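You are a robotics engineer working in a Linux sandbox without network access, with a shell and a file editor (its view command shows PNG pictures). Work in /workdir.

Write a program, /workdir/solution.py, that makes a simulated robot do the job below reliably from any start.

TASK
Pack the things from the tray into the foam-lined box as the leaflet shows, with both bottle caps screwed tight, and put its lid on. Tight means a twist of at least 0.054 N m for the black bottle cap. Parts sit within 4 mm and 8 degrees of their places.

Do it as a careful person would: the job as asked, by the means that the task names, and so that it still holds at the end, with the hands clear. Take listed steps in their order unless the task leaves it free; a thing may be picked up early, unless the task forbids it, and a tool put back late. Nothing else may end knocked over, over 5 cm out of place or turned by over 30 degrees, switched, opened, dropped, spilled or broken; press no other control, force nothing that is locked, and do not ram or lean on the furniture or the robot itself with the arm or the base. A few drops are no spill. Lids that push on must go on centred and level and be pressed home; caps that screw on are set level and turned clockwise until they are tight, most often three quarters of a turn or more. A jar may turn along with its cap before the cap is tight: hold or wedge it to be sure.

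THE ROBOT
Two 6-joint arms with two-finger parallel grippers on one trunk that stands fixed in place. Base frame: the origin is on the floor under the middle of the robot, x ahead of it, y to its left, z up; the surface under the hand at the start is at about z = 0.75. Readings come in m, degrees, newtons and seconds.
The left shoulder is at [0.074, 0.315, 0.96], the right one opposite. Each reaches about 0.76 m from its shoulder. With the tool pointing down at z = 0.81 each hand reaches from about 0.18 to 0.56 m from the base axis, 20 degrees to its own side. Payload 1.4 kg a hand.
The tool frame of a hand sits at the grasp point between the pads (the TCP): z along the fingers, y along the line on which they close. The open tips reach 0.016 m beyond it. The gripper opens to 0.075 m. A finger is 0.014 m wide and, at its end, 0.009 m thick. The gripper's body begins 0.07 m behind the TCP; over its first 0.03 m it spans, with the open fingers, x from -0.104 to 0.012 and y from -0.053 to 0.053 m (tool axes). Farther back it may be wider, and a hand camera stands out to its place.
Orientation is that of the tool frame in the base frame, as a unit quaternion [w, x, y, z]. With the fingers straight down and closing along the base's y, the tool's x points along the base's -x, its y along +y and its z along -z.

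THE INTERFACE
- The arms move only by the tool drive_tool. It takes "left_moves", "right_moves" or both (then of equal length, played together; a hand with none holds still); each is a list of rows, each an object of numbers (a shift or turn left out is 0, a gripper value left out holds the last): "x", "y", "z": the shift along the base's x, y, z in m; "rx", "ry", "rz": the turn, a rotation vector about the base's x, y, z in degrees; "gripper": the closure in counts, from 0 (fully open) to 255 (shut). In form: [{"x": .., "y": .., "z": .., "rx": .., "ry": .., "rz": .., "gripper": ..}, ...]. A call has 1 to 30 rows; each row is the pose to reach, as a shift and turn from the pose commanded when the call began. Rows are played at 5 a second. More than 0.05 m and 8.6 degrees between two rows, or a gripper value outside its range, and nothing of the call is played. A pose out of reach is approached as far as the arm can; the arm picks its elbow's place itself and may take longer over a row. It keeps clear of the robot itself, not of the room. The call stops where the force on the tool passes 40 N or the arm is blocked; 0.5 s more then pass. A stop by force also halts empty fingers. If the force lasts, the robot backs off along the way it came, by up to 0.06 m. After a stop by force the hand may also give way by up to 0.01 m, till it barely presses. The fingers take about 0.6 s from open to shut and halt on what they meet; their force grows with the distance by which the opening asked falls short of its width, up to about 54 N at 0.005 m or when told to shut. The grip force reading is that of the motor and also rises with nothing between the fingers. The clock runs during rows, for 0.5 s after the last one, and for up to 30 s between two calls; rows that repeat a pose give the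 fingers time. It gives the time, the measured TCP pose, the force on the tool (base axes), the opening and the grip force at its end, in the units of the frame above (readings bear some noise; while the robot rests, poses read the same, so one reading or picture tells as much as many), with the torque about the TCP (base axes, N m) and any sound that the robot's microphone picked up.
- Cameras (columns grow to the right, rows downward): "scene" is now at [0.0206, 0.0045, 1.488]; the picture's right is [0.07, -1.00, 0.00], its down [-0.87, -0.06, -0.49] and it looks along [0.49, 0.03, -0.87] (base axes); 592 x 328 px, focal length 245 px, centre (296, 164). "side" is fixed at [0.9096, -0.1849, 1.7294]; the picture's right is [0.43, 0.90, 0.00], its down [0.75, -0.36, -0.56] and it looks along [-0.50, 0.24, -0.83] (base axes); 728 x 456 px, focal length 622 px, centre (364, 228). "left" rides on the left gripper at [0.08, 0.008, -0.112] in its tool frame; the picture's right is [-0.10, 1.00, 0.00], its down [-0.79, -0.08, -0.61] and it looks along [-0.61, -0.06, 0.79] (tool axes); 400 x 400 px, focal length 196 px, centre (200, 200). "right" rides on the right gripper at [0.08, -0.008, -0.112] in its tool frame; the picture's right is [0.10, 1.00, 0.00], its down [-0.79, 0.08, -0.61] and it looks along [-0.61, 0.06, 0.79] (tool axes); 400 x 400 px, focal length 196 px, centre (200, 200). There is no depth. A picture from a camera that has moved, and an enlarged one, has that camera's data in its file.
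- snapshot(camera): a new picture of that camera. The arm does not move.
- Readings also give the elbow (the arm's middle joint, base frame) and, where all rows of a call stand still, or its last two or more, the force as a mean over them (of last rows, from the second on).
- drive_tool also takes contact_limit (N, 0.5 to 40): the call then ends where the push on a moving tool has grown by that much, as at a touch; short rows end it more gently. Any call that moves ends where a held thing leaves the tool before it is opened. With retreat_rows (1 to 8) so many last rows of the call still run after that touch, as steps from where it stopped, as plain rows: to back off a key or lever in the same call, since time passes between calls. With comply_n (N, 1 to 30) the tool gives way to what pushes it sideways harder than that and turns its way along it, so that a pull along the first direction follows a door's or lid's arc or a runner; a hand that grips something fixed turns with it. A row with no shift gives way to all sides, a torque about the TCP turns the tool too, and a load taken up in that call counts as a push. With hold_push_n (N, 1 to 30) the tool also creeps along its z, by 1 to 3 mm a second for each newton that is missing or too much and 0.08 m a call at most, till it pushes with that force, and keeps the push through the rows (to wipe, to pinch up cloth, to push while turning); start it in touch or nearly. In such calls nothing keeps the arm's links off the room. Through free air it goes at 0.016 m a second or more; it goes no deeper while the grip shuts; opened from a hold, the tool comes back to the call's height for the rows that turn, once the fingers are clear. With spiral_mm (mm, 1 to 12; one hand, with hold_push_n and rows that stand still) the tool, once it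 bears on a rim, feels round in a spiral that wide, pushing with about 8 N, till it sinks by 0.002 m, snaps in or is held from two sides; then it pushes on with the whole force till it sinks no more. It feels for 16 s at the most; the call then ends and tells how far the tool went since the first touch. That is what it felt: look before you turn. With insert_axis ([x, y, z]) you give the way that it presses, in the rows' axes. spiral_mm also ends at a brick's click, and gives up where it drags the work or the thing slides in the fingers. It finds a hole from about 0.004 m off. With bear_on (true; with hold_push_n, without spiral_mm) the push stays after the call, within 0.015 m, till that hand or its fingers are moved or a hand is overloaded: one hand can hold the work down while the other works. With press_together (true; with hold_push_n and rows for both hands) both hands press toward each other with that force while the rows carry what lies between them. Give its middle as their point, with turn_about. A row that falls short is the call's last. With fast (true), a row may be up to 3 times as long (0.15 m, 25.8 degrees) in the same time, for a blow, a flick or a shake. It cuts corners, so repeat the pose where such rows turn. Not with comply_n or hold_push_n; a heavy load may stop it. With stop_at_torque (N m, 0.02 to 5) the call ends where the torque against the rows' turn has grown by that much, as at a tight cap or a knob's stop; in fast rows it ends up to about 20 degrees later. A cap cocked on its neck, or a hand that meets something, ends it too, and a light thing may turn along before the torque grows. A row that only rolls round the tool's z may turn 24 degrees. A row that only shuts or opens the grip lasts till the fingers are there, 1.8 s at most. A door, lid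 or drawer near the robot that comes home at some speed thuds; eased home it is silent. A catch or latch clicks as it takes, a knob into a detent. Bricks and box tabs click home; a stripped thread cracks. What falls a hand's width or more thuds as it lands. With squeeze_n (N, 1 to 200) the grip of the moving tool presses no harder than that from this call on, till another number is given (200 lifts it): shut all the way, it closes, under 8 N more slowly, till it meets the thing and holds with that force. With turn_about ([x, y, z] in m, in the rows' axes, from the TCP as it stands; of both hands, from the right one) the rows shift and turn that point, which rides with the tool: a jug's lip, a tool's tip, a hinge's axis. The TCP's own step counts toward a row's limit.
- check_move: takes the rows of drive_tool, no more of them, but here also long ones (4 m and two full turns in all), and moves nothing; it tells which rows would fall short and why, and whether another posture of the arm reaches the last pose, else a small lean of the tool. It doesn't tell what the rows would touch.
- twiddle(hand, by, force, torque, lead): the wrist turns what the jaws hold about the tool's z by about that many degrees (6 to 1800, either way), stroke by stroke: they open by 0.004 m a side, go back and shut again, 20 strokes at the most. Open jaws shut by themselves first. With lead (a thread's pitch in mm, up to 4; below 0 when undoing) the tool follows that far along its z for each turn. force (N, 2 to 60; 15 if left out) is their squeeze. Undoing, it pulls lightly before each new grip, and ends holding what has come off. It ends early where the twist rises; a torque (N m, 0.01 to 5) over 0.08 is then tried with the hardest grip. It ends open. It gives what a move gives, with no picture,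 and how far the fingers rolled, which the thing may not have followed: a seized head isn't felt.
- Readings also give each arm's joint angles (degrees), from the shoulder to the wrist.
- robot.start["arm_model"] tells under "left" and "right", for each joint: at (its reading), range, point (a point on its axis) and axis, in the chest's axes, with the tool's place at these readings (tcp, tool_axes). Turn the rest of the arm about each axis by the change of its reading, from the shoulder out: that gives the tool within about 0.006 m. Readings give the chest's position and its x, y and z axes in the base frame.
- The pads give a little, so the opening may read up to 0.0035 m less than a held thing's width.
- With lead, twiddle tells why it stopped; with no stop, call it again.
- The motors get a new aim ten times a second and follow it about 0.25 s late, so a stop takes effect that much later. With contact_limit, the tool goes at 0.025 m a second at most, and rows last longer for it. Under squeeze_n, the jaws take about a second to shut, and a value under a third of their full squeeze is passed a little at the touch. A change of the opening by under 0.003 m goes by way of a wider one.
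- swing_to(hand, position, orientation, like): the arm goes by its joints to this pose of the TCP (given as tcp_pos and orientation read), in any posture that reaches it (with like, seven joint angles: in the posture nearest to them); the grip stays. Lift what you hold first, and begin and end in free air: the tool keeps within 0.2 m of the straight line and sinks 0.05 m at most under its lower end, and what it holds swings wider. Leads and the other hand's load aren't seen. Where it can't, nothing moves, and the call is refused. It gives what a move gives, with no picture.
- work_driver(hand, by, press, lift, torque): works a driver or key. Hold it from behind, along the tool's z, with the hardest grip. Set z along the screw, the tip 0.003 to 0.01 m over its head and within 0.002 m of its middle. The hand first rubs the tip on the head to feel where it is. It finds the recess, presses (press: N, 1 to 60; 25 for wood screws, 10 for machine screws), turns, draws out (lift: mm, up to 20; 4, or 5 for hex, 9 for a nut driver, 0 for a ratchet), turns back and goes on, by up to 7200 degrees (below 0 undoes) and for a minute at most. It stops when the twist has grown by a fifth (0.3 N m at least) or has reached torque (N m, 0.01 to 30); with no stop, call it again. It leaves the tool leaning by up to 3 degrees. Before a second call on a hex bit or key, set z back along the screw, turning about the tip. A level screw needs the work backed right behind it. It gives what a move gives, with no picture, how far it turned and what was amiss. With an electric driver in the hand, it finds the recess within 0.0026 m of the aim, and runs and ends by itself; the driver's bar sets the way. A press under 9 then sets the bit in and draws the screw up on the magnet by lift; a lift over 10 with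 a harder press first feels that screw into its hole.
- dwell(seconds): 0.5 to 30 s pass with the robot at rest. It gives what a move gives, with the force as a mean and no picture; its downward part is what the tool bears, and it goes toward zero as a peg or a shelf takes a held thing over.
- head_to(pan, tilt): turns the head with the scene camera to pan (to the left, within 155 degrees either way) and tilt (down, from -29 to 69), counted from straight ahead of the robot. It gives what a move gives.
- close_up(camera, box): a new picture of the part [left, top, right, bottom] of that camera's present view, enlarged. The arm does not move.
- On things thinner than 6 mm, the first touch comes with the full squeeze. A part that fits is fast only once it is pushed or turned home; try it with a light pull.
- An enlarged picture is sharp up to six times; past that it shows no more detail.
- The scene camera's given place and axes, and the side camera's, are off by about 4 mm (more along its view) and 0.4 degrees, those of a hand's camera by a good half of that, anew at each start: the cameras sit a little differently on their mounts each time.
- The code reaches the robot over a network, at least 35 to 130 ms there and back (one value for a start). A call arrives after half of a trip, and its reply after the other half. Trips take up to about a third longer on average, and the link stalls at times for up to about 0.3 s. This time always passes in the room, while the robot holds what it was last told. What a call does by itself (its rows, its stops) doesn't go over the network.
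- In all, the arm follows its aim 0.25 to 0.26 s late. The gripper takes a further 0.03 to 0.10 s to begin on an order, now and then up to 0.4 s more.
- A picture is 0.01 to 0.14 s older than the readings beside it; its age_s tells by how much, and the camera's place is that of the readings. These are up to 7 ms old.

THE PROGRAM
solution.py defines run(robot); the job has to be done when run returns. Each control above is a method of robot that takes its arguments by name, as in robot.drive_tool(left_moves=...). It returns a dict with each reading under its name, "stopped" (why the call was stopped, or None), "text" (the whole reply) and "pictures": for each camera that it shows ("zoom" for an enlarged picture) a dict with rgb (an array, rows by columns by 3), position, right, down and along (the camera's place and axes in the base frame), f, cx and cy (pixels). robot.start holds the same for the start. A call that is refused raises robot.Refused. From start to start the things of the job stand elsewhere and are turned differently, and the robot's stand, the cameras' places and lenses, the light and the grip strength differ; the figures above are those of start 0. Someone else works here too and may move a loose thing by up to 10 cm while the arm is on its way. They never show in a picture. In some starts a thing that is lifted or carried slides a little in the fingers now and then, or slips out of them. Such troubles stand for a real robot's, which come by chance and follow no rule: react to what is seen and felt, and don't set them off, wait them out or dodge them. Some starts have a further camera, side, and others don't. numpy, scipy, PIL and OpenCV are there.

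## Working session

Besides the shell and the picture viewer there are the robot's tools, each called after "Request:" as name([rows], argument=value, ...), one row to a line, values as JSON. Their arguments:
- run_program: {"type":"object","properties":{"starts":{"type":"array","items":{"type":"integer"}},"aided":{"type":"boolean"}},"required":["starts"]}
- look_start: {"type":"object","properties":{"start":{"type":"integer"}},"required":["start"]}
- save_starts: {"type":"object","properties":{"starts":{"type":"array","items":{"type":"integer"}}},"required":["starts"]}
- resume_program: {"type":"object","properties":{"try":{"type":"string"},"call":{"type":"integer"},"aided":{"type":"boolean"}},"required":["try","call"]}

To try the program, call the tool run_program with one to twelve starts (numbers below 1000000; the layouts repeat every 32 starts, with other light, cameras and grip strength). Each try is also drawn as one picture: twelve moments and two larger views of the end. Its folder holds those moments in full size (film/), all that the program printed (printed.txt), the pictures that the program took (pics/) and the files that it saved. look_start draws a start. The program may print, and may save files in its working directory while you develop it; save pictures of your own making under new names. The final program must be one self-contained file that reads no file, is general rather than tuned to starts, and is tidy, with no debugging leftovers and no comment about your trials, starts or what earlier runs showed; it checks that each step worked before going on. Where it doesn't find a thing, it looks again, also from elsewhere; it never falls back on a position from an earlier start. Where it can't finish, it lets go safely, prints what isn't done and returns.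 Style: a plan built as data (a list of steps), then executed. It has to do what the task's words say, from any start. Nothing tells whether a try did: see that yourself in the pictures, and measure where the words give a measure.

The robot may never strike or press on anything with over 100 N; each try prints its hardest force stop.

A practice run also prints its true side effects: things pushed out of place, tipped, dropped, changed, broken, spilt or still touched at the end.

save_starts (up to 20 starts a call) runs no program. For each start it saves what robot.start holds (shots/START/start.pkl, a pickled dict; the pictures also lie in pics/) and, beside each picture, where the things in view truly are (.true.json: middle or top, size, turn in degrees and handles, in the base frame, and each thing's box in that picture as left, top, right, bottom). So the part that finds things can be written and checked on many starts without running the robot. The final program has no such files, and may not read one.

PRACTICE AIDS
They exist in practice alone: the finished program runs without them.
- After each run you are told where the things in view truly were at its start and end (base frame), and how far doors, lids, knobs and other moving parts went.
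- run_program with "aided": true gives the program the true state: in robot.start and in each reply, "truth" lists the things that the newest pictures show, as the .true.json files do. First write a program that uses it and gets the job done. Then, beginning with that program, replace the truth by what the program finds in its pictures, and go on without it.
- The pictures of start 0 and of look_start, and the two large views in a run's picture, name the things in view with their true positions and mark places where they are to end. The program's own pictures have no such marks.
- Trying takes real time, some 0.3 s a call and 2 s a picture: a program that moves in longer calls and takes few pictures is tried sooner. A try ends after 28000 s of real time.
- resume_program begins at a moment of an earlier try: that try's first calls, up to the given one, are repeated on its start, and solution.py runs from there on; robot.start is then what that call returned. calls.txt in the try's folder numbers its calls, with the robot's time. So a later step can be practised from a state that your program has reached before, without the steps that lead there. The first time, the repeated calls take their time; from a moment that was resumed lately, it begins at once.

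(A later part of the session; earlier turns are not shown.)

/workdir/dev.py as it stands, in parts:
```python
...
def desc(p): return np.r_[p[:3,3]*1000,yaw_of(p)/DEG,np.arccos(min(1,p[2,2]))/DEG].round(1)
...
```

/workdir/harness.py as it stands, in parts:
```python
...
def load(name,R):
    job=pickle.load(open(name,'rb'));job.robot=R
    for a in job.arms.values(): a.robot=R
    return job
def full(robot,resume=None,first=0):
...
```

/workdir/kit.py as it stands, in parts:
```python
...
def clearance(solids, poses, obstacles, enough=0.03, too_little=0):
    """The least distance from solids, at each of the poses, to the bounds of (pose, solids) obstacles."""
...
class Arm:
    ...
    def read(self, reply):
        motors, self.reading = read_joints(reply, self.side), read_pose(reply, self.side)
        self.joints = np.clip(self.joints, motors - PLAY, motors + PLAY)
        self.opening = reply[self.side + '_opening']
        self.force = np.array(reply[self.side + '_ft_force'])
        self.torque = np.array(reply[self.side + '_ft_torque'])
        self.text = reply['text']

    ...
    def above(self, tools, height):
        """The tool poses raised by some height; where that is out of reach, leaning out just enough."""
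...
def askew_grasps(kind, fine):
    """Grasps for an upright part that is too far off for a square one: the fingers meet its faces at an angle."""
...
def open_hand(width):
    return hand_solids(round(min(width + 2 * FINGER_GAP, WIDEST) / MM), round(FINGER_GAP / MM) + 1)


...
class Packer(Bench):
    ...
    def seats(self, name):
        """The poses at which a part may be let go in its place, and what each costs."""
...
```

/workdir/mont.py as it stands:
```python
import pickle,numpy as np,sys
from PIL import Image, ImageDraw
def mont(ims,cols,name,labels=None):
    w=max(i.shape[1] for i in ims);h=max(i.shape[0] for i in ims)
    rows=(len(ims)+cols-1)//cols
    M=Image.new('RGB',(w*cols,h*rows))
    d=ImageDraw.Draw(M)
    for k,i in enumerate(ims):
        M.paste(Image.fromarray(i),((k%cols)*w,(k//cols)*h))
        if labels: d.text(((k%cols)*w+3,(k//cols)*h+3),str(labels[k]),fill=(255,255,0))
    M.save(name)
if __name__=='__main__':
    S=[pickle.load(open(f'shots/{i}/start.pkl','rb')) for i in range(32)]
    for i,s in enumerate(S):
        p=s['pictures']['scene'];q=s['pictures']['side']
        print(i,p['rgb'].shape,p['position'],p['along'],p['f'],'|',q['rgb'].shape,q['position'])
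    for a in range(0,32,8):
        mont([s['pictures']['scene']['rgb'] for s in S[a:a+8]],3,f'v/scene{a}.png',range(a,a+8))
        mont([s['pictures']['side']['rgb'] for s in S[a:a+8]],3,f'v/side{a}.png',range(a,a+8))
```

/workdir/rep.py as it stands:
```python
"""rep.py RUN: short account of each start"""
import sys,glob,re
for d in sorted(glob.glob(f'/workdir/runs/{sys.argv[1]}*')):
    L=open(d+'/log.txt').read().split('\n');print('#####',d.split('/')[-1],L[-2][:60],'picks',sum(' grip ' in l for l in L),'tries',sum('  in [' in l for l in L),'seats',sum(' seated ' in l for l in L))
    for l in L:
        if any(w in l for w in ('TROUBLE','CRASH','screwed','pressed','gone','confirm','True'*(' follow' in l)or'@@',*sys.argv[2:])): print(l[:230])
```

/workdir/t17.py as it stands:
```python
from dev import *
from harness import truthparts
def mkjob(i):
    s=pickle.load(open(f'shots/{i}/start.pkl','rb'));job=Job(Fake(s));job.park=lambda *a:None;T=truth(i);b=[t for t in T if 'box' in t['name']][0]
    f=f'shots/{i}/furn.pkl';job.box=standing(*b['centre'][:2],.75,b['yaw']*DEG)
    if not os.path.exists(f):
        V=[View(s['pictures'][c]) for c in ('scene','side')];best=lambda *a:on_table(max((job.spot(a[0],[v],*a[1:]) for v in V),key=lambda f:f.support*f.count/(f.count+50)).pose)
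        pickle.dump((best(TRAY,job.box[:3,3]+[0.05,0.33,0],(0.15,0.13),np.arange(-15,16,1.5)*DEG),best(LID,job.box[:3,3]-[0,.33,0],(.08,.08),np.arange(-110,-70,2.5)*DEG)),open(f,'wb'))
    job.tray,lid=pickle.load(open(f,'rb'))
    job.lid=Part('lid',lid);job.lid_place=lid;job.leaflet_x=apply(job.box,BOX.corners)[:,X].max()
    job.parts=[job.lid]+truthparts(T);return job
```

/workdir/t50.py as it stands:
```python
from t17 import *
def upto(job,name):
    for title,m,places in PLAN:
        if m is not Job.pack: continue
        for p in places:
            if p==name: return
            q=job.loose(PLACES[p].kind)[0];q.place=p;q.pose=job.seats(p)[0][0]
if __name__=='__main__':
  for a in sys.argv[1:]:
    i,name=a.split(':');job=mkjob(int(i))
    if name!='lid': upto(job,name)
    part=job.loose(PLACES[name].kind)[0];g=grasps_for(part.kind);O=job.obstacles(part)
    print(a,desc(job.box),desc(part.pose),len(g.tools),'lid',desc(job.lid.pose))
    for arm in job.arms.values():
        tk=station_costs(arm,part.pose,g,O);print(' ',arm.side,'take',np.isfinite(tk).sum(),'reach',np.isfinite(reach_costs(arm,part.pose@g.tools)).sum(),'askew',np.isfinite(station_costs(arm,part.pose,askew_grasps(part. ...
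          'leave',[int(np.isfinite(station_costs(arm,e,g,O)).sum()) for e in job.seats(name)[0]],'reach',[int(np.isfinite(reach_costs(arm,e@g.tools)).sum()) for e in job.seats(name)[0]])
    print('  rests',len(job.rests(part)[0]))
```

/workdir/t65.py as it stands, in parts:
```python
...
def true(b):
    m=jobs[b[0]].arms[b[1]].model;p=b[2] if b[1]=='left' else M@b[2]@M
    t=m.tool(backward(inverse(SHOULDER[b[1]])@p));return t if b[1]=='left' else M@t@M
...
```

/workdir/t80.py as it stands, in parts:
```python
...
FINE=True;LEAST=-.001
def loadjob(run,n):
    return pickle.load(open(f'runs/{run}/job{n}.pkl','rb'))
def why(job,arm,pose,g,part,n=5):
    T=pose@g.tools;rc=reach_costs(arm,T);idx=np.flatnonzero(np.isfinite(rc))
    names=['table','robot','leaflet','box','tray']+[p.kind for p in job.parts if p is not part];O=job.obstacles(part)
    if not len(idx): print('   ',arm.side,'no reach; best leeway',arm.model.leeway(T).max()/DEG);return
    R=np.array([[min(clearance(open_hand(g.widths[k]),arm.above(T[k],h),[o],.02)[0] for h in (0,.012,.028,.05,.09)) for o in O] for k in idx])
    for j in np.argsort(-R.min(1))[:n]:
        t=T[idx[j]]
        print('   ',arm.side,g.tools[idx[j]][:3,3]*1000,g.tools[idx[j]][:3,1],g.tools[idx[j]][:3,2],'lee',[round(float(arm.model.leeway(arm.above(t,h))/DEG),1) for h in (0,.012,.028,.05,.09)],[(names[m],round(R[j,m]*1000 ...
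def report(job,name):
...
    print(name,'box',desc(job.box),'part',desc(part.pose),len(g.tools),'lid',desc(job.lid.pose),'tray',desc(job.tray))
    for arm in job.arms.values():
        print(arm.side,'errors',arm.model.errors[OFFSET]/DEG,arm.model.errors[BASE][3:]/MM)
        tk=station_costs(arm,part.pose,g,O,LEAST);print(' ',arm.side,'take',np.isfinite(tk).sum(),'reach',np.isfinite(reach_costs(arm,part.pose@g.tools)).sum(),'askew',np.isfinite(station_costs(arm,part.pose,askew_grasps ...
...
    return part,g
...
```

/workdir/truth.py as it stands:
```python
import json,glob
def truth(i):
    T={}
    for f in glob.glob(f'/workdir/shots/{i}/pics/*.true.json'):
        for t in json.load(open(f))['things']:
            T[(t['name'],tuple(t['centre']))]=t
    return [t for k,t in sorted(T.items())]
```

Request:
run_program(starts=[165,166,148,157,156,147])

```text
start 165: the program ran to its end; ended at 2423 s after 1093 calls; force stops 0; side effects: none; picture: runs/035_start165/film.png
truly, at the start (base frame, m): foam-lined travel box middle [0.493, -0.15, 0.795], turned -95.0 degrees; brown bath oil bottle middle [0.479, 0.133, 0.785], turned -91.0 degrees; teal mouthwash bottle middle [0.549, 0.215, 0.785], turned -5.0 degrees; blue travel battery middle [0.672, 0.233, 0.787], turned -91.0 degrees; blue travel battery middle [0.67, 0.093, 0.787], turned -91.0 degrees; pink soap carton middle [0.601, 0.142, 0.782], turned -84.0 degrees; black travel adaptor middle [0.598, 0.217, 0.785], turned 102.0 degrees; white mat heater middle [0.787, 0.105, 0.786], turned 162.0 degrees; orange cube charger middle [0.434, 0.167, 0.782], turned 87.0 degrees; white cable reel middle [0.6, 0.037, 0.784], turned -19.0 degrees; red cable reel middle [0.498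, 0.284, 0.784], turned -123.0 degrees; white shower gel tube middle [0.45, 0.263, 0.792], turned -104.0 degrees; green hand cream tube middle [0.593, 0.08, 0.792], turned -177.0 degrees; yellow plaster carton middle [0.41, 0.121, 0.779], turned -11.0 degrees; purple cotton bud carton middle [0.438, 0.211, 0.79], turned 63.0 degrees; beige thread carton middle [0.537, 0.067, 0.777], turned -157.0 degrees
truly, at the end (base frame, m): foam-lined travel box middle [0.494, -0.15, 0.795], turned -95.0 degrees; brown bath oil bottle middle [0.44, -0.129, 0.791], turned -95.0 degrees; teal mouthwash bottle middle [0.438, -0.164, 0.791], turned -94.0 degrees; blue travel battery middle [0.561, -0.077, 0.793], turned -95.0 degrees; blue travel battery middle [0.549, -0.231, 0.793], turned 85.0 degrees; pink soap carton middle [0.553, -0.155, 0.788], turned 85.0 degrees; black travel adaptor middle [0.506, -0.053, 0.791], turned 86.0 degrees; white mat heater middle [0.787, 0.105, 0.786], turned 162.0 degrees; orange cube charger middle [0.498, -0.165, 0.788], turned 85.0 degrees; white cable reel middle [0.604, 0.037, 0.784], turned -18.0 degrees; red cable reel middle [0.502, 0.284, 0.784], turned -123.0 degrees; white shower gel tube middle [0.454, 0.262, 0.792], turned -103.0 degrees; green hand cream tube middle [0.597, 0.08, 0.792], turned -177.0 degrees; yellow plaster carton middle [0.415, 0.121, 0.779], turned -11.0 degrees; purple cotton bud carton middle [0.443, 0.21, 0.79], turned 63.0 degrees; beige thread carton middle [0.541, 0.067, 0.777], turned -157.0 degrees
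Trouble in "screw on the teal bottle's cap": the cap is not where it was
Trouble in "pack the plugs": no way was found to pack the heater
Trouble in "pack the plugs": no way was found to pack the heater
Trouble in "pack the plugs": no way was found to pack the heater
Trouble in "pack the plugs": no way was found to pack the heater
Trouble in "pack the plugs": no way was found to pack the heater
Trouble in "pack the plugs": no way was found to pack the heater
Trouble in "pack the plugs": no way was found to pack the heater
Trouble in "pack the plugs": no way was found to pack the heater
Trouble in "pack the plugs": no way was found to pack the heater
Not done: pack the plugs; pack the reels; pack the tubes; pack the cartons; check the box and put the lid on; take the hands away

start 166: the program ran to its end; ended at 1843 s after 1072 calls; force stops 0; side effects: none; picture: runs/035_start166/film.png
truly, at the start (base frame, m): foam-lined travel box middle [0.359, -0.034, 0.795], turned -104.0 degrees; brown bath oil bottle middle [0.332, 0.335, 0.785], turned -121.0 degrees; teal mouthwash bottle middle [0.517, 0.222, 0.785], turned -138.0 degrees; blue travel battery middle [0.511, 0.511, 0.761], turned -178.0 degrees; blue travel battery middle [0.573, 0.245, 0.787], turned -90.0 degrees; pink soap carton middle [0.557, 0.387, 0.782], turned 170.0 degrees; black travel adaptor middle [0.509, 0.41, 0.785], turned -90.0 degrees; white mat heater middle [0.509, 0.315, 0.79], turned -90.0 degrees; orange cube charger middle [0.448, 0.246, 0.782], turned 3.0 degrees; white cable reel middle [0.698, 0.255, 0.78], turned -129.0 degrees; red cable reel middle [0.327, 0.437, 0.784], turned 153.0 degrees; white shower gel tube middle [0.425, 0.351, 0.792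], turned 10.0 degrees; green hand cream tube middle [0.575, 0.343, 0.792], turned 25.0 degrees; yellow plaster carton middle [0.4, 0.297, 0.779], turned 80.0 degrees; purple cotton bud carton middle [0.376, 0.408, 0.79], turned -142.0 degrees; beige thread carton middle [0.446, 0.207, 0.777], turned 88.0 degrees
truly, at the end (base frame, m): foam-lined travel box middle [0.359, -0.034, 0.795], turned -104.0 degrees; brown bath oil bottle middle [0.31, -0.002, 0.791], turned 76.0 degrees; teal mouthwash bottle middle [0.301, -0.038, 0.791], turned 78.0 degrees; blue travel battery middle [0.4, -0.123, 0.793], turned -104.0 degrees; blue travel battery middle [0.438, 0.025, 0.793], turned 76.0 degrees; pink soap carton middle [0.419, -0.05, 0.788], turned 76.0 degrees; black travel adaptor middle [0.388, 0.061, 0.791], turned 76.0 degrees; white mat heater middle [0.371, -0.004, 0.796], turned 76.0 degrees; orange cube charger middle [0.361, -0.051, 0.788], turned -105.0 degrees; white cable reel middle [0.349, -0.092, 0.79], turned 75.0 degrees; red cable reel middle [0.338, -0.14, 0.79], turned 76.0 degrees; white shower gel tube middle [0.32, 0.036, 0.798], turned 76.0 degrees; green hand cream tube middle [0.292, -0.074, 0.798], turned -103.0 degrees; yellow plaster carton middle [0.332, 0.081, 0.785], turned -104.0 degrees; purple cotton bud carton middle [0.283, -0.107, 0.796], turned 75.0 degrees; beige thread carton middle [0.277, -0.136, 0.783], turned 76.0 degrees
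Trouble in "screw on the teal bottle's cap": the teal cap did not get tight
The box is packed and closed.

start 148: the program ran to its end; ended at 1866 s after 1175 calls; force stops 0; side effects: none; picture: runs/035_start148/film.png
truly, at the start (base frame, m): foam-lined travel box middle [0.46, -0.008, 0.795], turned -91.0 degrees; brown bath oil bottle middle [0.418, 0.256, 0.785], turned 81.0 degrees; teal mouthwash bottle middle [0.486, 0.437, 0.785], turned 78.0 degrees; blue travel battery middle [0.673, 0.385, 0.787], turned -90.0 degrees; blue travel battery middle [0.673, 0.245, 0.787], turned -90.0 degrees; pink soap carton middle [0.495, 0.363, 0.782], turned 179.0 degrees; black travel adaptor middle [0.6, 0.545, 0.781], turned 105.0 degrees; white mat heater middle [0.766, 0.303, 0.786], turned -64.0 degrees; orange cube charger middle [0.394, 0.441, 0.782], turned 8.0 degrees; white cable reel middle [0.753, 0.175, 0.78], turned -75.0 degrees; red cable reel middle [0.548, 0.364, 0.784], turned -162.0 degrees; white shower gel tube middle [0.494, 0.23, 0.792], turned -2.0 degrees; green hand cream tube middle [0.391, 0.3, 0.792], turned 34.0 degrees; yellow plaster carton middle [0.468, 0.325, 0.779], turned 19.0 degrees; purple cotton bud carton middle [0.542, 0.196, 0.79], turned -26.0 degrees; beige thread carton middle [0.454, 0.2, 0.777], turned 92.0 degrees
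truly, at the end (base frame, m): foam-lined travel box middle [0.46, -0.008, 0.795], turned -91.0 degrees; brown bath oil bottle middle [0.406, 0.011, 0.791], turned 91.0 degrees; teal mouthwash bottle middle [0.406, -0.026, 0.791], turned 90.0 degrees; blue travel battery middle [0.524, 0.067, 0.793], turned -91.0 degrees; blue travel battery middle [0.52, -0.085, 0.793], turned -91.0 degrees; pink soap carton middle [0.521, -0.01, 0.788], turned 87.0 degrees; black travel adaptor middle [0.468, 0.09, 0.791], turned -91.0 degrees; white mat heater middle [0.466, 0.025, 0.796], turned 89.0 degrees; orange cube charger middle [0.466, -0.023, 0.788], turned -91.0 degrees; red cable reel middle [0.462, -0.116, 0.79], turned -91.0 degrees; white shower gel tube middle [0.407, 0.05, 0.798], turned -90.0 degrees; green hand cream tube middle [0.404, -0.062, 0.798], turned -92.0 degrees; yellow plaster carton middle [0.408, 0.099, 0.785], turned -91.0 degrees; purple cotton bud carton middle [0.403, -0.096, 0.796], turned -92.0 degrees; travel box lid middle [0.461, -0.008, 0.838], turned -91.0 degrees; black bottle cap middle [0.406, -0.026, 0.822], turned 105.0 degrees
Trouble in "pack the soap and the batteries": the battery does not go into its place
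Trouble in "pack the soap and the batteries": the battery does not go into its place
The box is packed and closed.

start 157: the program ran to its end; ended at 2592 s after 1474 calls; force stops 0; side effects: none; picture: runs/035_start157/film.png
truly, at the start (base frame, m): foam-lined travel box middle [0.441, -0.084, 0.795], turned 95.0 degrees; brown bath oil bottle middle [0.442, 0.191, 0.785], turned -65.0 degrees; teal mouthwash bottle middle [0.495, 0.183, 0.785], turned 149.0 degrees; blue travel battery middle [0.623, 0.335, 0.787], turned -90.0 degrees; blue travel battery middle [0.692, 0.148, 0.783], turned 96.0 degrees; pink soap carton middle [0.514, 0.365, 0.782], turned -142.0 degrees; black travel adaptor middle [0.621, 0.488, 0.781], turned -159.0 degrees; white mat heater middle [0.559, 0.265, 0.79], turned -90.0 degrees; orange cube charger middle [0.641, 0.136, 0.782], turned -15.0 degrees; white cable reel middle [0.705, 0.242, 0.78], turned -112.0 degrees; red cable reel middle [0.608, 0.242, 0.784], turned -166.0 degrees; white shower gel tube middle [0.543, 0.133, 0.792], turned -11.0 degrees; green hand cream tube middle [0.575, 0.365, 0.792], turned -59.0 degrees; yellow plaster carton middle [0.448, 0.354, 0.779], turned 133.0 degrees; purple cotton bud carton middle [0.473, 0.138, 0.79], turned 73.0 degrees; beige thread carton middle [0.5, 0.24, 0.777], turned 103.0 degrees
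truly, at the end (base frame, m): foam-lined travel box middle [0.441, -0.084, 0.795], turned 95.0 degrees; brown bath oil bottle middle [0.497, -0.098, 0.791], turned 98.0 degrees; teal mouthwash bottle middle [0.493, -0.061, 0.791], turned 96.0 degrees; blue travel battery middle [0.386, -0.165, 0.793], turned 95.0 degrees; blue travel battery middle [0.374, -0.013, 0.793], turned -85.0 degrees; pink soap carton middle [0.38, -0.089, 0.788], turned -85.0 degrees; black travel adaptor middle [0.444, -0.182, 0.791], turned 94.0 degrees; white mat heater middle [0.439, -0.117, 0.796], turned -86.0 degrees; orange cube charger middle [0.435, -0.069, 0.788], turned -85.0 degrees; white cable reel middle [0.431, -0.026, 0.79], turned -86.0 degrees; red cable reel middle [0.427, 0.023, 0.79], turned -86.0 degrees; white shower gel tube middle [0.501, -0.138, 0.798], turned 95.0 degrees; green hand cream tube middle [0.49, -0.023, 0.798], turned -86.0 degrees; yellow plaster carton middle [0.504, -0.183, 0.785], turned -85.0 degrees; purple cotton bud carton middle [0.488, 0.011, 0.796], turned 95.0 degrees; beige thread carton middle [0.498, 0.239, 0.777], turned 102.0 degrees
Trouble in "pack the bottles": the brown bottle does not go into its place
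Trouble in "pack the cartons": no way was found to pack the thread
Trouble in "pack the cartons": no way was found to pack the thread
Trouble in "pack the cartons": no way was found to pack the thread
Trouble in "pack the cartons": no way was found to pack the thread
Trouble in "pack the cartons": no way was found to pack the thread
Trouble in "pack the cartons": no way was found to pack the thread
Trouble in "pack the cartons": no way was found to pack the thread
Trouble in "pack the cartons": no way was found to pack the thread
Trouble in "pack the cartons": no way was found to pack the thread
Not done: pack the cartons; check the box and put the lid on; take the hands away

start 156: the program ran to its end; ended at 1641 s after 964 calls; force stops 0; side effects: none; picture: runs/035_start156/film.png
truly, at the start (base frame, m): foam-lined travel box middle [0.414, 0.05, 0.795], turned -88.0 degrees; brown bath oil bottle middle [0.39, 0.481, 0.785], turned 80.0 degrees; teal mouthwash bottle middle [0.395, 0.346, 0.785], turned -12.0 degrees; blue travel battery middle [0.623, 0.435, 0.787], turned -90.0 degrees; blue travel battery middle [0.623, 0.295, 0.787], turned -90.0 degrees; pink soap carton middle [0.346, 0.472, 0.782], turned 93.0 degrees; black travel adaptor middle [0.615, 0.573, 0.781], turned 99.0 degrees; white mat heater middle [0.719, 0.292, 0.786], turned 49.0 degrees; orange cube charger middle [0.345, 0.306, 0.782], turned -90.0 degrees; white cable reel middle [0.559, 0.27, 0.784], turned -90.0 degrees; red cable reel middle [0.578, 0.385, 0.784], turned -36.0 degrees; white shower gel tube middle [0.532, 0.394, 0.792], turned -96.0 degrees; green hand cream tube middle [0.535, 0.481, 0.792], turned 137.0 degrees; yellow plaster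 carton middle [0.447, 0.399, 0.779], turned 130.0 degrees; purple cotton bud carton middle [0.452, 0.342, 0.79], turned 73.0 degrees; beige thread carton middle [0.504, 0.291, 0.777], turned -179.0 degrees
truly, at the end (base frame, m): foam-lined travel box middle [0.37, 0.06, 0.795], turned -89.0 degrees; brown bath oil bottle middle [0.315, 0.077, 0.791], turned -88.0 degrees; teal mouthwash bottle middle [0.315, 0.04, 0.791], turned -87.0 degrees; blue travel battery middle [0.43, 0.139, 0.793], turned 91.0 degrees; blue travel battery middle [0.434, -0.015, 0.793], turned 91.0 degrees; pink soap carton middle [0.431, 0.062, 0.788], turned 90.0 degrees; black travel adaptor middle [0.373, 0.158, 0.791], turned 92.0 degrees; white mat heater middle [0.375, 0.093, 0.796], turned -88.0 degrees; orange cube charger middle [0.375, 0.044, 0.788], turned 91.0 degrees; white cable reel middle [0.376, 0.003, 0.79], turned -89.0 degrees; red cable reel middle [0.378, -0.047, 0.79], turned -89.0 degrees; white shower gel tube middle [0.314, 0.116, 0.798], turned 94.0 degrees; green hand cream tube middle [0.317, 0.002, 0.798], turned -89.0 degrees; yellow plaster carton middle [0.312, 0.163, 0.785], turned -88.0 degrees; purple cotton bud carton middle [0.317, -0.031, 0.796], turned -89.0 degrees; beige thread carton middle [0.318, -0.061, 0.783], turned -179.0 degrees
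Trouble in "find the box and calibrate the arms": the box was moved
Trouble in "pack the soap and the batteries": the battery does not go into its place
The box is packed and closed.

start 147: the program ran to its end; ended at 1366 s after 826 calls; force stops 0; side effects: none; picture: runs/035_start147/film.png
truly, at the start (base frame, m): foam-lined travel box middle [0.417, -0.065, 0.795], turned -81.0 degrees; brown bath oil bottle middle [0.443, 0.144, 0.785], turned 58.0 degrees; teal mouthwash bottle middle [0.385, 0.325, 0.785], turned 43.0 degrees; blue travel battery middle [0.695, 0.329, 0.783], turned -85.0 degrees; blue travel battery middle [0.569, 0.153, 0.787], turned 152.0 degrees; pink soap carton middle [0.479, 0.303, 0.782], turned 47.0 degrees; black travel adaptor middle [0.606, 0.469, 0.781], turned -16.0 degrees; white mat heater middle [0.553, 0.278, 0.79], turned 102.0 degrees; orange cube charger middle [0.495, 0.23, 0.782], turned -90.0 degrees; white cable reel middle [0.712, 0.241, 0.78], turned 106.0 degrees; red cable reel middle [0.437, 0.238, 0.784], turned 19.0 degrees; white shower gel tube middle [0.561, 0.218, 0.792], turned 87.0 degrees; green hand cream tube middle [0.431, 0.365, 0.792], turned -90.0 degrees; yellow plaster carton middle [0.372, 0.388, 0.779], turned -119.0 degrees; purple cotton bud carton middle [0.49, 0.132, 0.79], turned 85.0 degrees; beige thread carton middle [0.431, 0.298, 0.777], turned -90.0 degrees
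truly, at the end (base frame, m): foam-lined travel box middle [0.417, -0.065, 0.795], turned -81.0 degrees; brown bath oil bottle middle [0.361, -0.055, 0.791], turned 99.0 degrees; teal mouthwash bottle middle [0.367, -0.092, 0.791], turned 98.0 degrees; blue travel battery middle [0.49, -0.133, 0.793], turned -81.0 degrees; blue travel battery middle [0.466, 0.021, 0.793], turned 99.0 degrees; pink soap carton middle [0.478, -0.056, 0.788], turned 99.0 degrees; black travel adaptor middle [0.408, 0.033, 0.791], turned -81.0 degrees; white mat heater middle [0.416, -0.031, 0.796], turned -81.0 degrees; orange cube charger middle [0.426, -0.079, 0.788], turned 99.0 degrees; white cable reel middle [0.432, -0.122, 0.79], turned 99.0 degrees; red cable reel middle [0.439, -0.169, 0.79], turned -81.0 degrees; white shower gel tube middle [0.355, -0.016, 0.798], turned 99.0 degrees; yellow plaster carton middle [0.347, 0.031, 0.785], turned 99.0 degrees; purple cotton bud carton middle [0.377, -0.161, 0.796], turned 98.0 degrees; travel box lid middle [0.417, -0.065, 0.838], turned 99.0 degrees; black bottle cap middle [0.361, -0.055, 0.822], turned 19.0 degrees
The box is packed and closed.
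```

```bash
cd /workdir; python rep.py 035 awkward | cut -c1-200 | awk '!/no way was/ || c++<3'; cat t80.py; cat t88.py
```

```text
##### 035_start147 [826 1366s 158c] saved 13 picks 22 tries 19 seats 18
[216 438s 64c]  screwed 564 0.85 [0.1 0.3 -1.4 | -0.5 0.0 0.1] [ 18.691 -54.802  60.529]
[292 582s 71c]  screwed 564 0.85 [0.0 -1.2 -0.6 | 1.6 0.1 0.1] [-17.653 -54.689  61.247]
[820 1354s 157c]  pressed [-0.8 1.0 -1.0 | 0.0 0.0 0.0] [2.6 1.3 7.3] []
##### 035_start148 [1175 1866s 246c] saved 13 picks 27 tries 48 seats 19
[216 409s 62c]  screwed 552 0.82 [0.6 -0.0 -2.3 | 0.4 1.1 0.1] [ 17.789 -54.952  59.648]
[300 553s 71c]  screwed 594 0.86 [-0.0 -0.3 1.6 | 0.7 -0.3 -0.0] [-17.828 -54.992  63.495]
[495 789s 102c] TROUBLE pack the soap and the batteries Trouble('the battery does not go into its place') enter:1931<insert:1938<deliver:1814<pack:1785<attempt:2203
[554 922s 113c] gone plasters 0.42195350212466615 462
[554 922s 113c] gone thread 0.44418614575163395 339
[627 1008s 124c] TROUBLE pack the soap and the batteries Trouble('the battery does not go into its place') enter:1931<insert:1938<deliver:1814<pack:1785<attempt:2203
[686 1136s 133c] gone green tube 0.37615768827195384 410
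[917 1449s 191c] awkward {'white reel'}
[1169 1855s 246c]  pressed [-1.3 1.2 -2.1 | 0.6 0.5 0.0] [0.6 0.9 7. ] []
##### 035_start156 [964 1641s 185c] saved 13 picks 23 tries 33 seats 22
[26 61s 13c] TROUBLE find the box and calibrate the arms Lost('the box was moved') prepare:1441<attempt:2203
[231 473s 74c]  screwed 570 0.78 [0.3 -0.5 1.3 | 1.2 0.4 -0.0] [ 19.425 -55.697  63.265]
[310 610s 81c]  screwed 582 0.73 [-0.2 0.9 2.2 | -0.9 0.3 -0.1] [-17.444 -54.966  63.949]
[440 783s 100c] TROUBLE pack the soap and the batteries Trouble('the battery does not go into its place') enter:1931<insert:1938<deliver:1814<pack:1785<attempt:2203
[956 1627s 184c]  pressed [-1.2 0.4 -0.4 | 0.4 0.4 0.2] [1.9 1.1 7.2] []
##### 035_start157 [1473 2583s 300c] == let go 1 picks 27 tries 30 seats 16
[185 320s 56c] TROUBLE pack the bottles Trouble('the brown bottle does not go into its place') enter:1931<insert:1938<deliver:1814<pack:1785<attempt:2203
[435 715s 88c]  screwed 558 0.86 [0.8 0.5 1.1 | -1.4 1.8 -0.3] [ 17.097 -54.425  63.127]
[584 929s 101c]  screwed 558 0.89 [1.0 0.7 0.7 | -1.2 1.1 -0.0] [-18.346 -55.991  62.666]
[1123 1696s 198c] awkward {'thread'}
[1123 1696s 201c] TROUBLE pack the cartons Trouble('no way was found to pack the thread') choose:1752<choose:1755<pack:1780<attempt:2203
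[1166 1809s 214c] TROUBLE pack the cartons Trouble('no way was found to pack the thread') choose:1752<pack:1780<attempt:2203
[1212 1919s 226c] TROUBLE pack the cartons Trouble('no way was found to pack the thread') choose:1752<pack:1780<attempt:2203
##### 035_start165 [1092 2388s 901c] == let go 1 picks 18 tries 11 seats 9
[194 378s 71c] TROUBLE screw on the teal bottle's cap Lost('the cap is not where it was') sight:1625<reach_round:1854<pick:1863<pack:1784<screw_on:2087
[343 697s 135c]  screwed 570 0.65 [0.7 -0.7 3.1 | 1.5 1.5 0.1] [ 19.192 -52.983  64.8  ]
[437 868s 158c]  screwed 564 0.77 [0.2 0.1 -1.1 | 0.5 0.7 -0.0] [-17.586 -54.819  60.793]
[747 1306s 225c] awkward {'heater'}
[833 1570s 365c] gone white tube 0.42581723348192657 476
[876 1706s 438c] gone cotton buds 0.3787259837274502 642
##### 035_start166 [1072 1843s 280c] saved 13 picks 24 tries 28 seats 20
[88 226s 69c] confirm battery [(0.86, 366), (0.88, 260), (0.94, 278)] [0.512 0.477 0.762]
[235 450s 91c]  screwed 546 0.56 [0.6 -0.7 3.9 | 2.0 1.9 0.0] [ 19.947 -54.366  65.887]
[282 545s 92c] TROUBLE screw on the teal bottle's cap Trouble('the teal cap did not get tight') screw_on:2102<attempt:2203
[421 826s 113c]  screwed 558 0.71 [0.7 -0.3 0.6 | 0.8 1.2 0.2] [ 18.535 -54.499  62.414]
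[521 986s 131c]  screwed 600 0.63 [-0.8 -0.3 2.7 | 1.0 -1.8 -0.0] [-17.174 -54.903  64.515]
[579 1074s 161c] awkward {'battery'}
[1066 1833s 280c]  pressed [-1.0 -0.2 -1.1 | 0.4 0.2 -0.0] [2.1 3.7 9.8] []
from dev import *
import kit
FINE=True;LEAST=-.001
def loadjob(run,n):
    return pickle.load(open(f'runs/{run}/job{n}.pkl','rb'))
def why(job,arm,pose,g,part,n=5):
    T=pose@g.tools;rc=reach_costs(arm,T);idx=np.flatnonzero(np.isfinite(rc))
    names=['table','robot','leaflet','box','tray']+[p.kind for p in job.parts if p is not part];O=job.obstacles(part)
    if not len(idx): print('   ',arm.side,'no reach; best leeway',arm.model.leeway(T).max()/DEG);return
    R=np.array([[min(clearance(open_hand(g.widths[k]),arm.above(T[k],h),[o],.02)[0] for h in (0,.012,.028,.05,.09)) for o in O] for k in idx])
    for j in np.argsort(-R.min(1))[:n]:
        t=T[idx[j]]
        print('   ',arm.side,g.tools[idx[j]][:3,3]*1000,g.tools[idx[j]][:3,1],g.tools[idx[j]][:3,2],'lee',[round(float(arm.model.leeway(arm.above(t,h))/DEG),1) for h in (0,.012,.028,.05,.09)],[(names[m],round(R[j,m]*1000,1)) for m in np.argsort(R[j])[:3]])
def report(job,name):
    part=job.loose(PLACES[name].kind)[0];g=grasps_for(part.kind,FINE);O=job.obstacles(part)
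    print(name,'box',desc(job.box),'part',desc(part.pose),len(g.tools),'lid',desc(job.lid.pose),'tray',desc(job.tray))
    for arm in job.arms.values():
        print(arm.side,'errors',arm.model.errors[OFFSET]/DEG,arm.model.errors[BASE][3:]/MM)
        tk=station_costs(arm,part.pose,g,O,LEAST);print(' ',arm.side,'take',np.isfinite(tk).sum(),'reach',np.isfinite(reach_costs(arm,part.pose@g.tools)).sum(),'askew',np.isfinite(station_costs(arm,part.pose,askew_grasps(part.kind,FINE),O,LEAST)).sum(),np.isfinite(reach_costs(arm,part.pose@askew_grasps(part.kind,FINE).tools)).sum(),
          'leave',[int(np.isfinite(station_costs(arm,e,g,O,LEAST)).sum()) for e in job.seats(name)[0]],'reach',[int(np.isfinite(reach_costs(arm,e@g.tools)).sum()) for e in job.seats(name)[0]])
    return part,g
if __name__=='__main__':
    job=loadjob('034_start116',8);part,g=report(job,'white reel')
    why(job,job.arms['left'],part.pose,g,part);why(job,job.arms['left'],part.pose,askew_grasps(part.kind,FINE),part)
    job=loadjob('034_start125',10);part,g=report(job,'thread')
    for e in job.seats('thread')[0][[0,2,4]]:
        for a in job.arms.values(): why(job,a,e,g,part,3)
from t80 import *
from t17 import mkjob
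from t50 import upto
ER=np.load('errs.npy')
def seterr(job,k):
    for a,e in zip(job.arms.values(),ER[k]): a.model.errors=e.copy();a.model.errors[BASE]=USUAL_ERRORS[BASE]+0.4*(e[BASE]-USUAL_ERRORS[BASE])
if __name__=='__main__':
  job=mkjob(5);upto(job,'heater');part=job.loose('heater')[0];arm=job.arms['left']
  j2=mkjob(29);upto(j2,'thread');j2.awkward={'thread'};p2=j2.loose('thread')[0];g2=grasps_for('thread',True)
  for k in range(0,18):
    seterr(job,k);o=[]
    for g in (grasps_for('heater',True),askew_grasps('heater',True)):
        c=station_costs(arm,part.pose,g,job.obstacles(part),TIGHT_ROOM)+g.costs;b=c.argmin();t=part.pose@g.tools[b]
        o.append('%3d %.1f slant %.0f tilt %.0f lee %.1f'%(np.isfinite(c).sum(),c[b],np.arccos(-t[2,2])/DEG,np.arcsin(t[2,1])/DEG,arm.model.leeway(t)/DEG))
    seterr(j2,k)
    for a in j2.arms.values():
        c=np.array([station_costs(a,e,g2,j2.obstacles(p2),TIGHT_ROOM)+g2.costs+p for e,p in zip(*j2.seats('thread'))]);e,b=np.unravel_index(c.argmin(),c.shape);t=j2.seats('thread')[0][e]@g2.tools[b]
        o.append('%s %3d %.1f seat %d slant %.0f'%(a.side[0],np.isfinite(c).sum(),c.min(),e,np.arccos(-t[2,2])/DEG))
    print(k,*o,sep=' | ')
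```

```bash
cd /workdir; python - <<'E'
import json,glob
f=sorted(glob.glob('shots/*/pics/*scene*.true.json')+glob.glob('shots/*/*scene*.true.json'))
print(len(f),f[0])
T=json.load(open(f[0]))
T=T if isinstance(T,list) else T.get('things',T)
for t in T:
    print({k:v for k,v in t.items() if k not in('box',)})
E
```

```text
32 shots/0/pics/000_scene.true.json
{'name': 'foam-lined travel box', 'centre': [0.38, 0.036, 0.795], 'size': [0.276, 0.196, 0.09], 'yaw': -90.0, 'tilt': 0, 'foot_top_z': [0.75, 0.84]}
{'name': 'brown bath oil bottle', 'centre': [0.295, 0.238, 0.785], 'size': [0.024, 0.024, 0.063], 'yaw': 89.0, 'tilt': 0, 'foot_top_z': [0.754, 0.817]}
{'name': 'teal mouthwash bottle', 'centre': [0.342, 0.413, 0.785], 'size': [0.024, 0.024, 0.063], 'yaw': 140.0, 'tilt': 0, 'foot_top_z': [0.754, 0.817]}
{'name': 'blue travel battery', 'centre': [0.573, 0.435, 0.787], 'size': [0.103, 0.023, 0.066], 'yaw': -90.0, 'tilt': 0, 'foot_top_z': [0.754, 0.82]}
{'name': 'blue travel battery', 'centre': [0.573, 0.295, 0.787], 'size': [0.103, 0.023, 0.066], 'yaw': -90.0, 'tilt': 0, 'foot_top_z': [0.754, 0.82]}
{'name': 'pink soap carton', 'centre': [0.524, 0.235, 0.782], 'size': [0.034, 0.02, 0.056], 'yaw': -162.0, 'tilt': 0, 'foot_top_z': [0.754, 0.81]}
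{'name': 'black travel adaptor', 'centre': [0.499, 0.549, 0.781], 'size': [0.06, 0.03, 0.062], 'yaw': 159.0, 'tilt': 0, 'foot_top_z': [0.75, 0.812]}
{'name': 'white mat heater', 'centre': [0.652, 0.357, 0.786], 'size': [0.05, 0.027, 0.072], 'yaw': -157.0, 'tilt': 0, 'foot_top_z': [0.75, 0.822]}
{'name': 'orange cube charger', 'centre': [0.445, 0.33, 0.782], 'size': [0.027, 0.027, 0.056], 'yaw': -90.0, 'tilt': 0, 'foot_top_z': [0.754, 0.81]}
{'name': 'white cable reel', 'centre': [0.505, 0.36, 0.784], 'size': [0.038, 0.018, 0.06], 'yaw': -24.0, 'tilt': 0, 'foot_top_z': [0.754, 0.814]}
{'name': 'red cable reel', 'centre': [0.401, 0.465, 0.784], 'size': [0.038, 0.018, 0.06], 'yaw': -5.0, 'tilt': 0, 'foot_top_z': [0.754, 0.814]}
{'name': 'white shower gel tube', 'centre': [0.354, 0.253, 0.792], 'size': [0.03, 0.022, 0.076], 'yaw': -157.0, 'tilt': 0, 'foot_top_z': [0.754, 0.83]}
{'name': 'green hand cream tube', 'centre': [0.531, 0.311, 0.792], 'size': [0.03, 0.022, 0.076], 'yaw': -69.0, 'tilt': 0, 'foot_top_z': [0.754, 0.83]}
{'name': 'yellow plaster carton', 'centre': [0.33, 0.315, 0.779], 'size': [0.04, 0.018, 0.05], 'yaw': -179.0, 'tilt': 0, 'foot_top_z': [0.754, 0.804]}
{'name': 'purple cotton bud carton', 'centre': [0.489, 0.447, 0.79], 'size': [0.018, 0.026, 0.072], 'yaw': -107.0, 'tilt': 0, 'foot_top_z': [0.754, 0.826]}
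{'name': 'beige thread carton', 'centre': [0.392, 0.378, 0.777], 'size': [0.02, 0.02, 0.046], 'yaw': -1.0, 'tilt': 0, 'foot_top_z': [0.754, 0.8]}
```

```bash
cd /workdir; cat > t91.py <<'E'
from t80 import *
job=loadjob('035_start157',10);part,g=report(job,'thread')
print([ (p.kind,p.place) for p in job.parts])
for e in job.seats('thread')[0][[0,2,4]]:
    print(desc(e))
    for a in job.arms.values(): why(job,a,e,g,part,3)
job=loadjob('035_start165',7);part,g=report(job,'heater')
why(job,job.arms['left'],part.pose,g,part);why(job,job.arms['left'],part.pose,askew_grasps(part.kind,FINE),part)
E
python t91.py; grep -n "thread\|cotton\|plasters" runs/035_start157/log.txt | tail -12 | cut -c1-200; cat runs/035_start157/printed.txt | head -3; ls start0/pics; cat dev.py | head -60
```

```text
Still running in the background as job /tmp/bash_jobs.1000/785c901cc435 (pid 2346).
```

```bash
cat /tmp/bash_jobs.1000/785c901cc435/stdout; cat /tmp/bash_jobs.1000/785c901cc435/stderr; ps aux | sort -k3 -n -r | head -3
```

```text
root      1690  0.7  0.0      0     0 ?        I    16:34   0:44 [kdamond.0]
```

```bash
kill -- -$(cat /tmp/bash_jobs.1000/785c901cc435/pid); cd /workdir; python - <<'E'
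s=open('t80.py').read()
a=s.index("    R=np.array([[min(");b=s.index("    for j in np.argsort(-R.min(1))")
s=s[:a]+'''    R=np.full((len(idx),len(O)),.02)
    for w in np.unique(g.widths[idx]):
        m=g.widths[idx]==w
        for h in (0,.012,.028,.05,.09):
            A=arm.above(T[idx[m]],h)
            for k,o in enumerate(O): R[m,k]=np.minimum(R[m,k],clearance(open_hand(w),A,[o],.02,-.02))
'''+s[b:]
open('t80.py','w').write(s)
E
timeout 400 python -u t91.py
```

```text
thread box [443.2 -81.9 749.7  94.8   0.1] part [502.2 242.2 754.  104.8   0. ] 4816 lid [ 413.2 -425.3  750.   -87.2    0. ] tray [497.6 267.5 750.    0.1   0. ]
left errors [-0.472 -0.003  0.531  0.333  2.283 -0.367] [ 6.325 -0.543 -0.09 ]
  left take 407 reach 611 askew 9915 18482 leave [17, 17, 22, 22, 30, 30, 20, 20] reach [406, 406, 403, 403, 401, 401, 407, 407]
right errors [-0.556 -0.12  -0.112 -3.029  1.935 -1.453] [-9.685 -0.245  0.609]
  right take 0 reach 24 askew 89 1560 leave [4, 4, 10, 10, 11, 11, 2, 2] reach [344, 344, 343, 343, 351, 351, 370, 370]
[('lid', None), ('battery', 'left battery'), ('battery', 'right battery'), ('teal bottle', 'teal bottle'), ('red reel', 'red reel'), ('cotton buds', None), ('soap', 'soap'), ('charger', 'charger'), ('green tube', 'green tube'), ('plasters', None), ('thread', None), ('brown bottle', 'brown bottle'), ('adaptor', 'adaptor'), ('heater', 'heater'), ('white reel', 'white reel'), ('white tube', 'white tube'), ('cap', 'brown cap'), ('cap', 'teal cap')]
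[488.1  41.2 759.9  94.8   0.1]
    left [ 1.133  0.    50.951] [ 0. -1.  0.] [-0.087  0.    -0.996] lee [7.2, 6.2, 4.5, 3.6, 3.0] [('box', np.float64(3.1)), ('green tube', np.float64(5.3)), ('red reel', np.float64(18.5))]
    left [ 1.046  0.    47.954] [ 0. -1.  0.] [-0.087  0.    -0.996] lee [7.4, 6.4, 4.8, 4.0, 3.6] [('box', np.float64(3.0)), ('green tube', np.float64(4.6)), ('red reel', np.float64(18.5))]
    left [-1.855  0.    44.512] [ 0. -1.  0.] [-0.174  0.    -0.985] lee [11.6, 10.8, 9.5, 7.4, 3.3] [('box', np.float64(3.0)), ('green tube', np.float64(5.2)), ('red reel', np.float64(18.5))]
    right [-4.257  0.    50.803] [ 0. -1.  0.] [ 0.174  0.    -0.985] lee [1.6, 1.6, 1.6, 1.7, 1.7] [('box', np.float64(2.0)), ('green tube', np.float64(2.3)), ('cap', np.float64(4.3))]
    right [-6.023  0.    43.123] [ 0. -1.  0.] [ 0.174  0.    -0.985] lee [1.8, 1.8, 1.8, 1.8, 1.9] [('cap', np.float64(1.3)), ('box', np.float64(2.0)), ('green tube', np.float64(2.3))]
    right [-3.365  0.    50.557] [ 0. -1.  0.] [ 0.259  0.    -0.966] lee [2.4, 2.4, 2.4, 2.5, 2.5] [('cap', np.float64(0.6)), ('box', np.float64(2.0)), ('green tube', np.float64(2.3))]
[488.1  41.2 766.9  94.8   0.1]
    left [ 1.133  0.    50.951] [ 0. -1.  0.] [-0.087  0.    -0.996] lee [6.6, 5.5, 3.6, 5.5, 4.8] [('box', np.float64(4.9)), ('green tube', np.float64(5.3)), ('red reel', np.float64(18.5))]
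    left [ 1.046  0.    47.954] [ 0. -1.  0.] [-0.087  0.    -0.996] lee [6.9, 5.8, 4.0, 5.9, 5.3] [('box', np.float64(4.7)), ('green tube', np.float64(5.3)), ('red reel', np.float64(18.5))]
    left [ 1.133  0.    44.951] [ 0. -1.  0.] [-0.087  0.    -0.996] lee [7.1, 6.1, 4.4, 3.4, 5.8] [('box', np.float64(4.1)), ('green tube', np.float64(5.3)), ('red reel', np.float64(18.5))]
    right [-4.257  0.    50.803] [ 0. -1.  0.] [ 0.174  0.    -0.985] lee [1.6, 1.6, 1.6, 1.7, 1.8] [('green tube', np.float64(2.3)), ('box', np.float64(3.0)), ('cap', np.float64(6.4))]
    right [-3.365  0.    50.557] [ 0. -1.  0.] [ 0.259  0.    -0.966] lee [2.4, 2.4, 2.4, 2.5, 2.5] [('box', np.float64(2.0)), ('green tube', np.float64(2.3)), ('cap', np.float64(3.6))]
    right [-6.023  0.    43.123] [ 0. -1.  0.] [ 0.174  0.    -0.985] lee [1.8, 1.8, 1.8, 1.8, 1.9] [('box', np.float64(2.0)), ('green tube', np.float64(2.3)), ('cap', np.float64(2.5))]
[488.1  41.2 770.9  94.8   3.9]
    left [ 3.133  0.    50.951] [ 0. -1.  0.] [-0.087  0.    -0.996] lee [12.5, 11.6, 10.2, 7.8, 3.3] [('green tube', np.float64(2.4)), ('box', np.float64(3.0)), ('red reel', np.float64(15.7))]
    left [ 4.  0. 44.] [ 0. -1.  0.] [ 0.  0. -1.] lee [8.6, 7.6, 6.1, 3.2, 4.6] [('green tube', np.float64(2.1)), ('box', np.float64(3.9)), ('red reel', np.float64(15.4))]
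    left [ 2.257  0.    50.803] [ 0. -1.  0.] [-0.174  0.    -0.985] lee [16.0, 15.2, 14.0, 12.0, 6.8] [('box', np.float64(1.9)), ('green tube', np.float64(5.7)), ('red reel', np.float64(15.4))]
    right [-3.365  0.    50.557] [ 0. -1.  0.] [ 0.259  0.    -0.966] lee [2.0, 2.0, 2.0, 2.0, 2.0] [('green tube', np.float64(0.8)), ('cap', np.float64(4.5)), ('box', np.float64(7.0))]
    right [-5.365  0.    50.557] [ 0. -1.  0.] [ 0.259  0.    -0.966] lee [2.2, 2.2, 2.2, 2.2, 2.2] [('green tube', np.float64(0.8)), ('cap', np.float64(3.3)), ('box', np.float64(7.0))]
    right [-10.356   0.     47.959] [0. 1. 0.] [ 0.643  0.    -0.766] lee [19.1, 18.5, 17.6, 16.1, 12.4] [('box', np.float64(-0.8)), ('white tube', np.float64(5.2)), ('green tube', np.float64(10.3))]
heater box [ 502.5 -152.2  750.   -94.9    0.2] part [797.8 101.3 750.4 161.6   0. ] 3392 lid [ 486.2 -474.7  750.   -90.9    0. ] tray [554.2 162.5 750.   -1.3   0. ]
left errors [-0.334  0.41  -0.156 -1.729  0.648 -2.653] [ 3.513 -2.894  1.956]
  left take 0 reach 9 askew 0 41 leave [34, 34, 56, 56] reach [174, 174, 174, 174]
right errors [-0.394 -0.019 -0.147  0.823  0.824 -3.073] [11.007 -3.401 -0.492]
  right take 0 reach 0 askew 0 0 leave [263, 263, 300, 300] reach [506, 506, 505, 505]
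    left [29.216  0.    49.446] [ 0. -1.  0.] [-0.94   0.    -0.342] lee [5.4, 5.8, 6.1, 6.1, 4.9] [('tray', np.float64(-11.2)), ('table', np.float64(-7.2)), ('adaptor', np.float64(5.8))]
    left [26.276  0.    47.104] [ 0. -1.  0.] [-0.94   0.    -0.342] lee [3.9, 4.3, 4.7, 4.7, 3.5] [('tray', np.float64(-13.5)), ('table', np.float64(-9.5)), ('adaptor', np.float64(7.3))]
    left [29.557  0.    48.365] [ 0. -1.  0.] [-0.966  0.    -0.259] lee [8.9, 9.4, 9.9, 10.2, 9.9] [('tray', np.float64(-23.9)), ('table', np.float64(-19.9)), ('adaptor', np.float64(8.1))]
    left [26.591  0.    46.106] [ 0. -1.  0.] [-0.966  0.    -0.259] lee [7.7, 8.2, 8.7, 9.1, 8.8] [('tray', np.float64(-26.2)), ('table', np.float64(-22.2)), ('adaptor', np.float64(9.7))]
    left [29.216  0.    30.946] [ 0. -1.  0.] [-0.94   0.    -0.342] lee [4.6, 5.2, 5.8, 6.1, 5.7] [('tray', np.float64(-29.7)), ('table', np.float64(-25.7)), ('adaptor', np.float64(5.8))]
    left [21.774  1.137 47.103] [-0.224 -0.837  0.5  ] [-0.93   0.03  -0.366] lee [1.9, 3.5, 4.0, 4.1, 3.1] [('tray', np.float64(-5.5)), ('table', np.float64(-1.5)), ('adaptor', np.float64(7.7))]
    left [19.092  3.502 43.511] [-0.198 -0.74   0.643] [-0.946 -0.028 -0.324] lee [2.7, 3.4, 4.1, 4.6, 4.2] [('tray', np.float64(-7.4)), ('table', np.float64(-3.4)), ('adaptor', np.float64(12.3))]
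    left [28.418  2.977 49.446] [ 0.259 -0.966  0.   ] [-0.908 -0.243 -0.342] lee [3.4, 3.8, 4.1, 4.1, 4.0] [('tray', np.float64(-11.2)), ('table', np.float64(-7.2)), ('green tube', np.float64(7.9))]
    left [25.547  2.723 47.104] [ 0.259 -0.966  0.   ] [-0.908 -0.243 -0.342] lee [1.5, 3.2, 3.6, 3.7, 4.5] [('tray', np.float64(-13.6)), ('table', np.float64(-9.6)), ('green tube', np.float64(7.2))]
    left [20.582 -0.307 49.014] [-0.433 -0.75   0.5  ] [-0.899  0.322 -0.296] lee [1.8, 3.4, 3.1, 3.4, 3.9] [('tray', np.float64(-14.0)), ('table', np.float64(-10.0)), ('leaflet', np.float64(20.0))]
```

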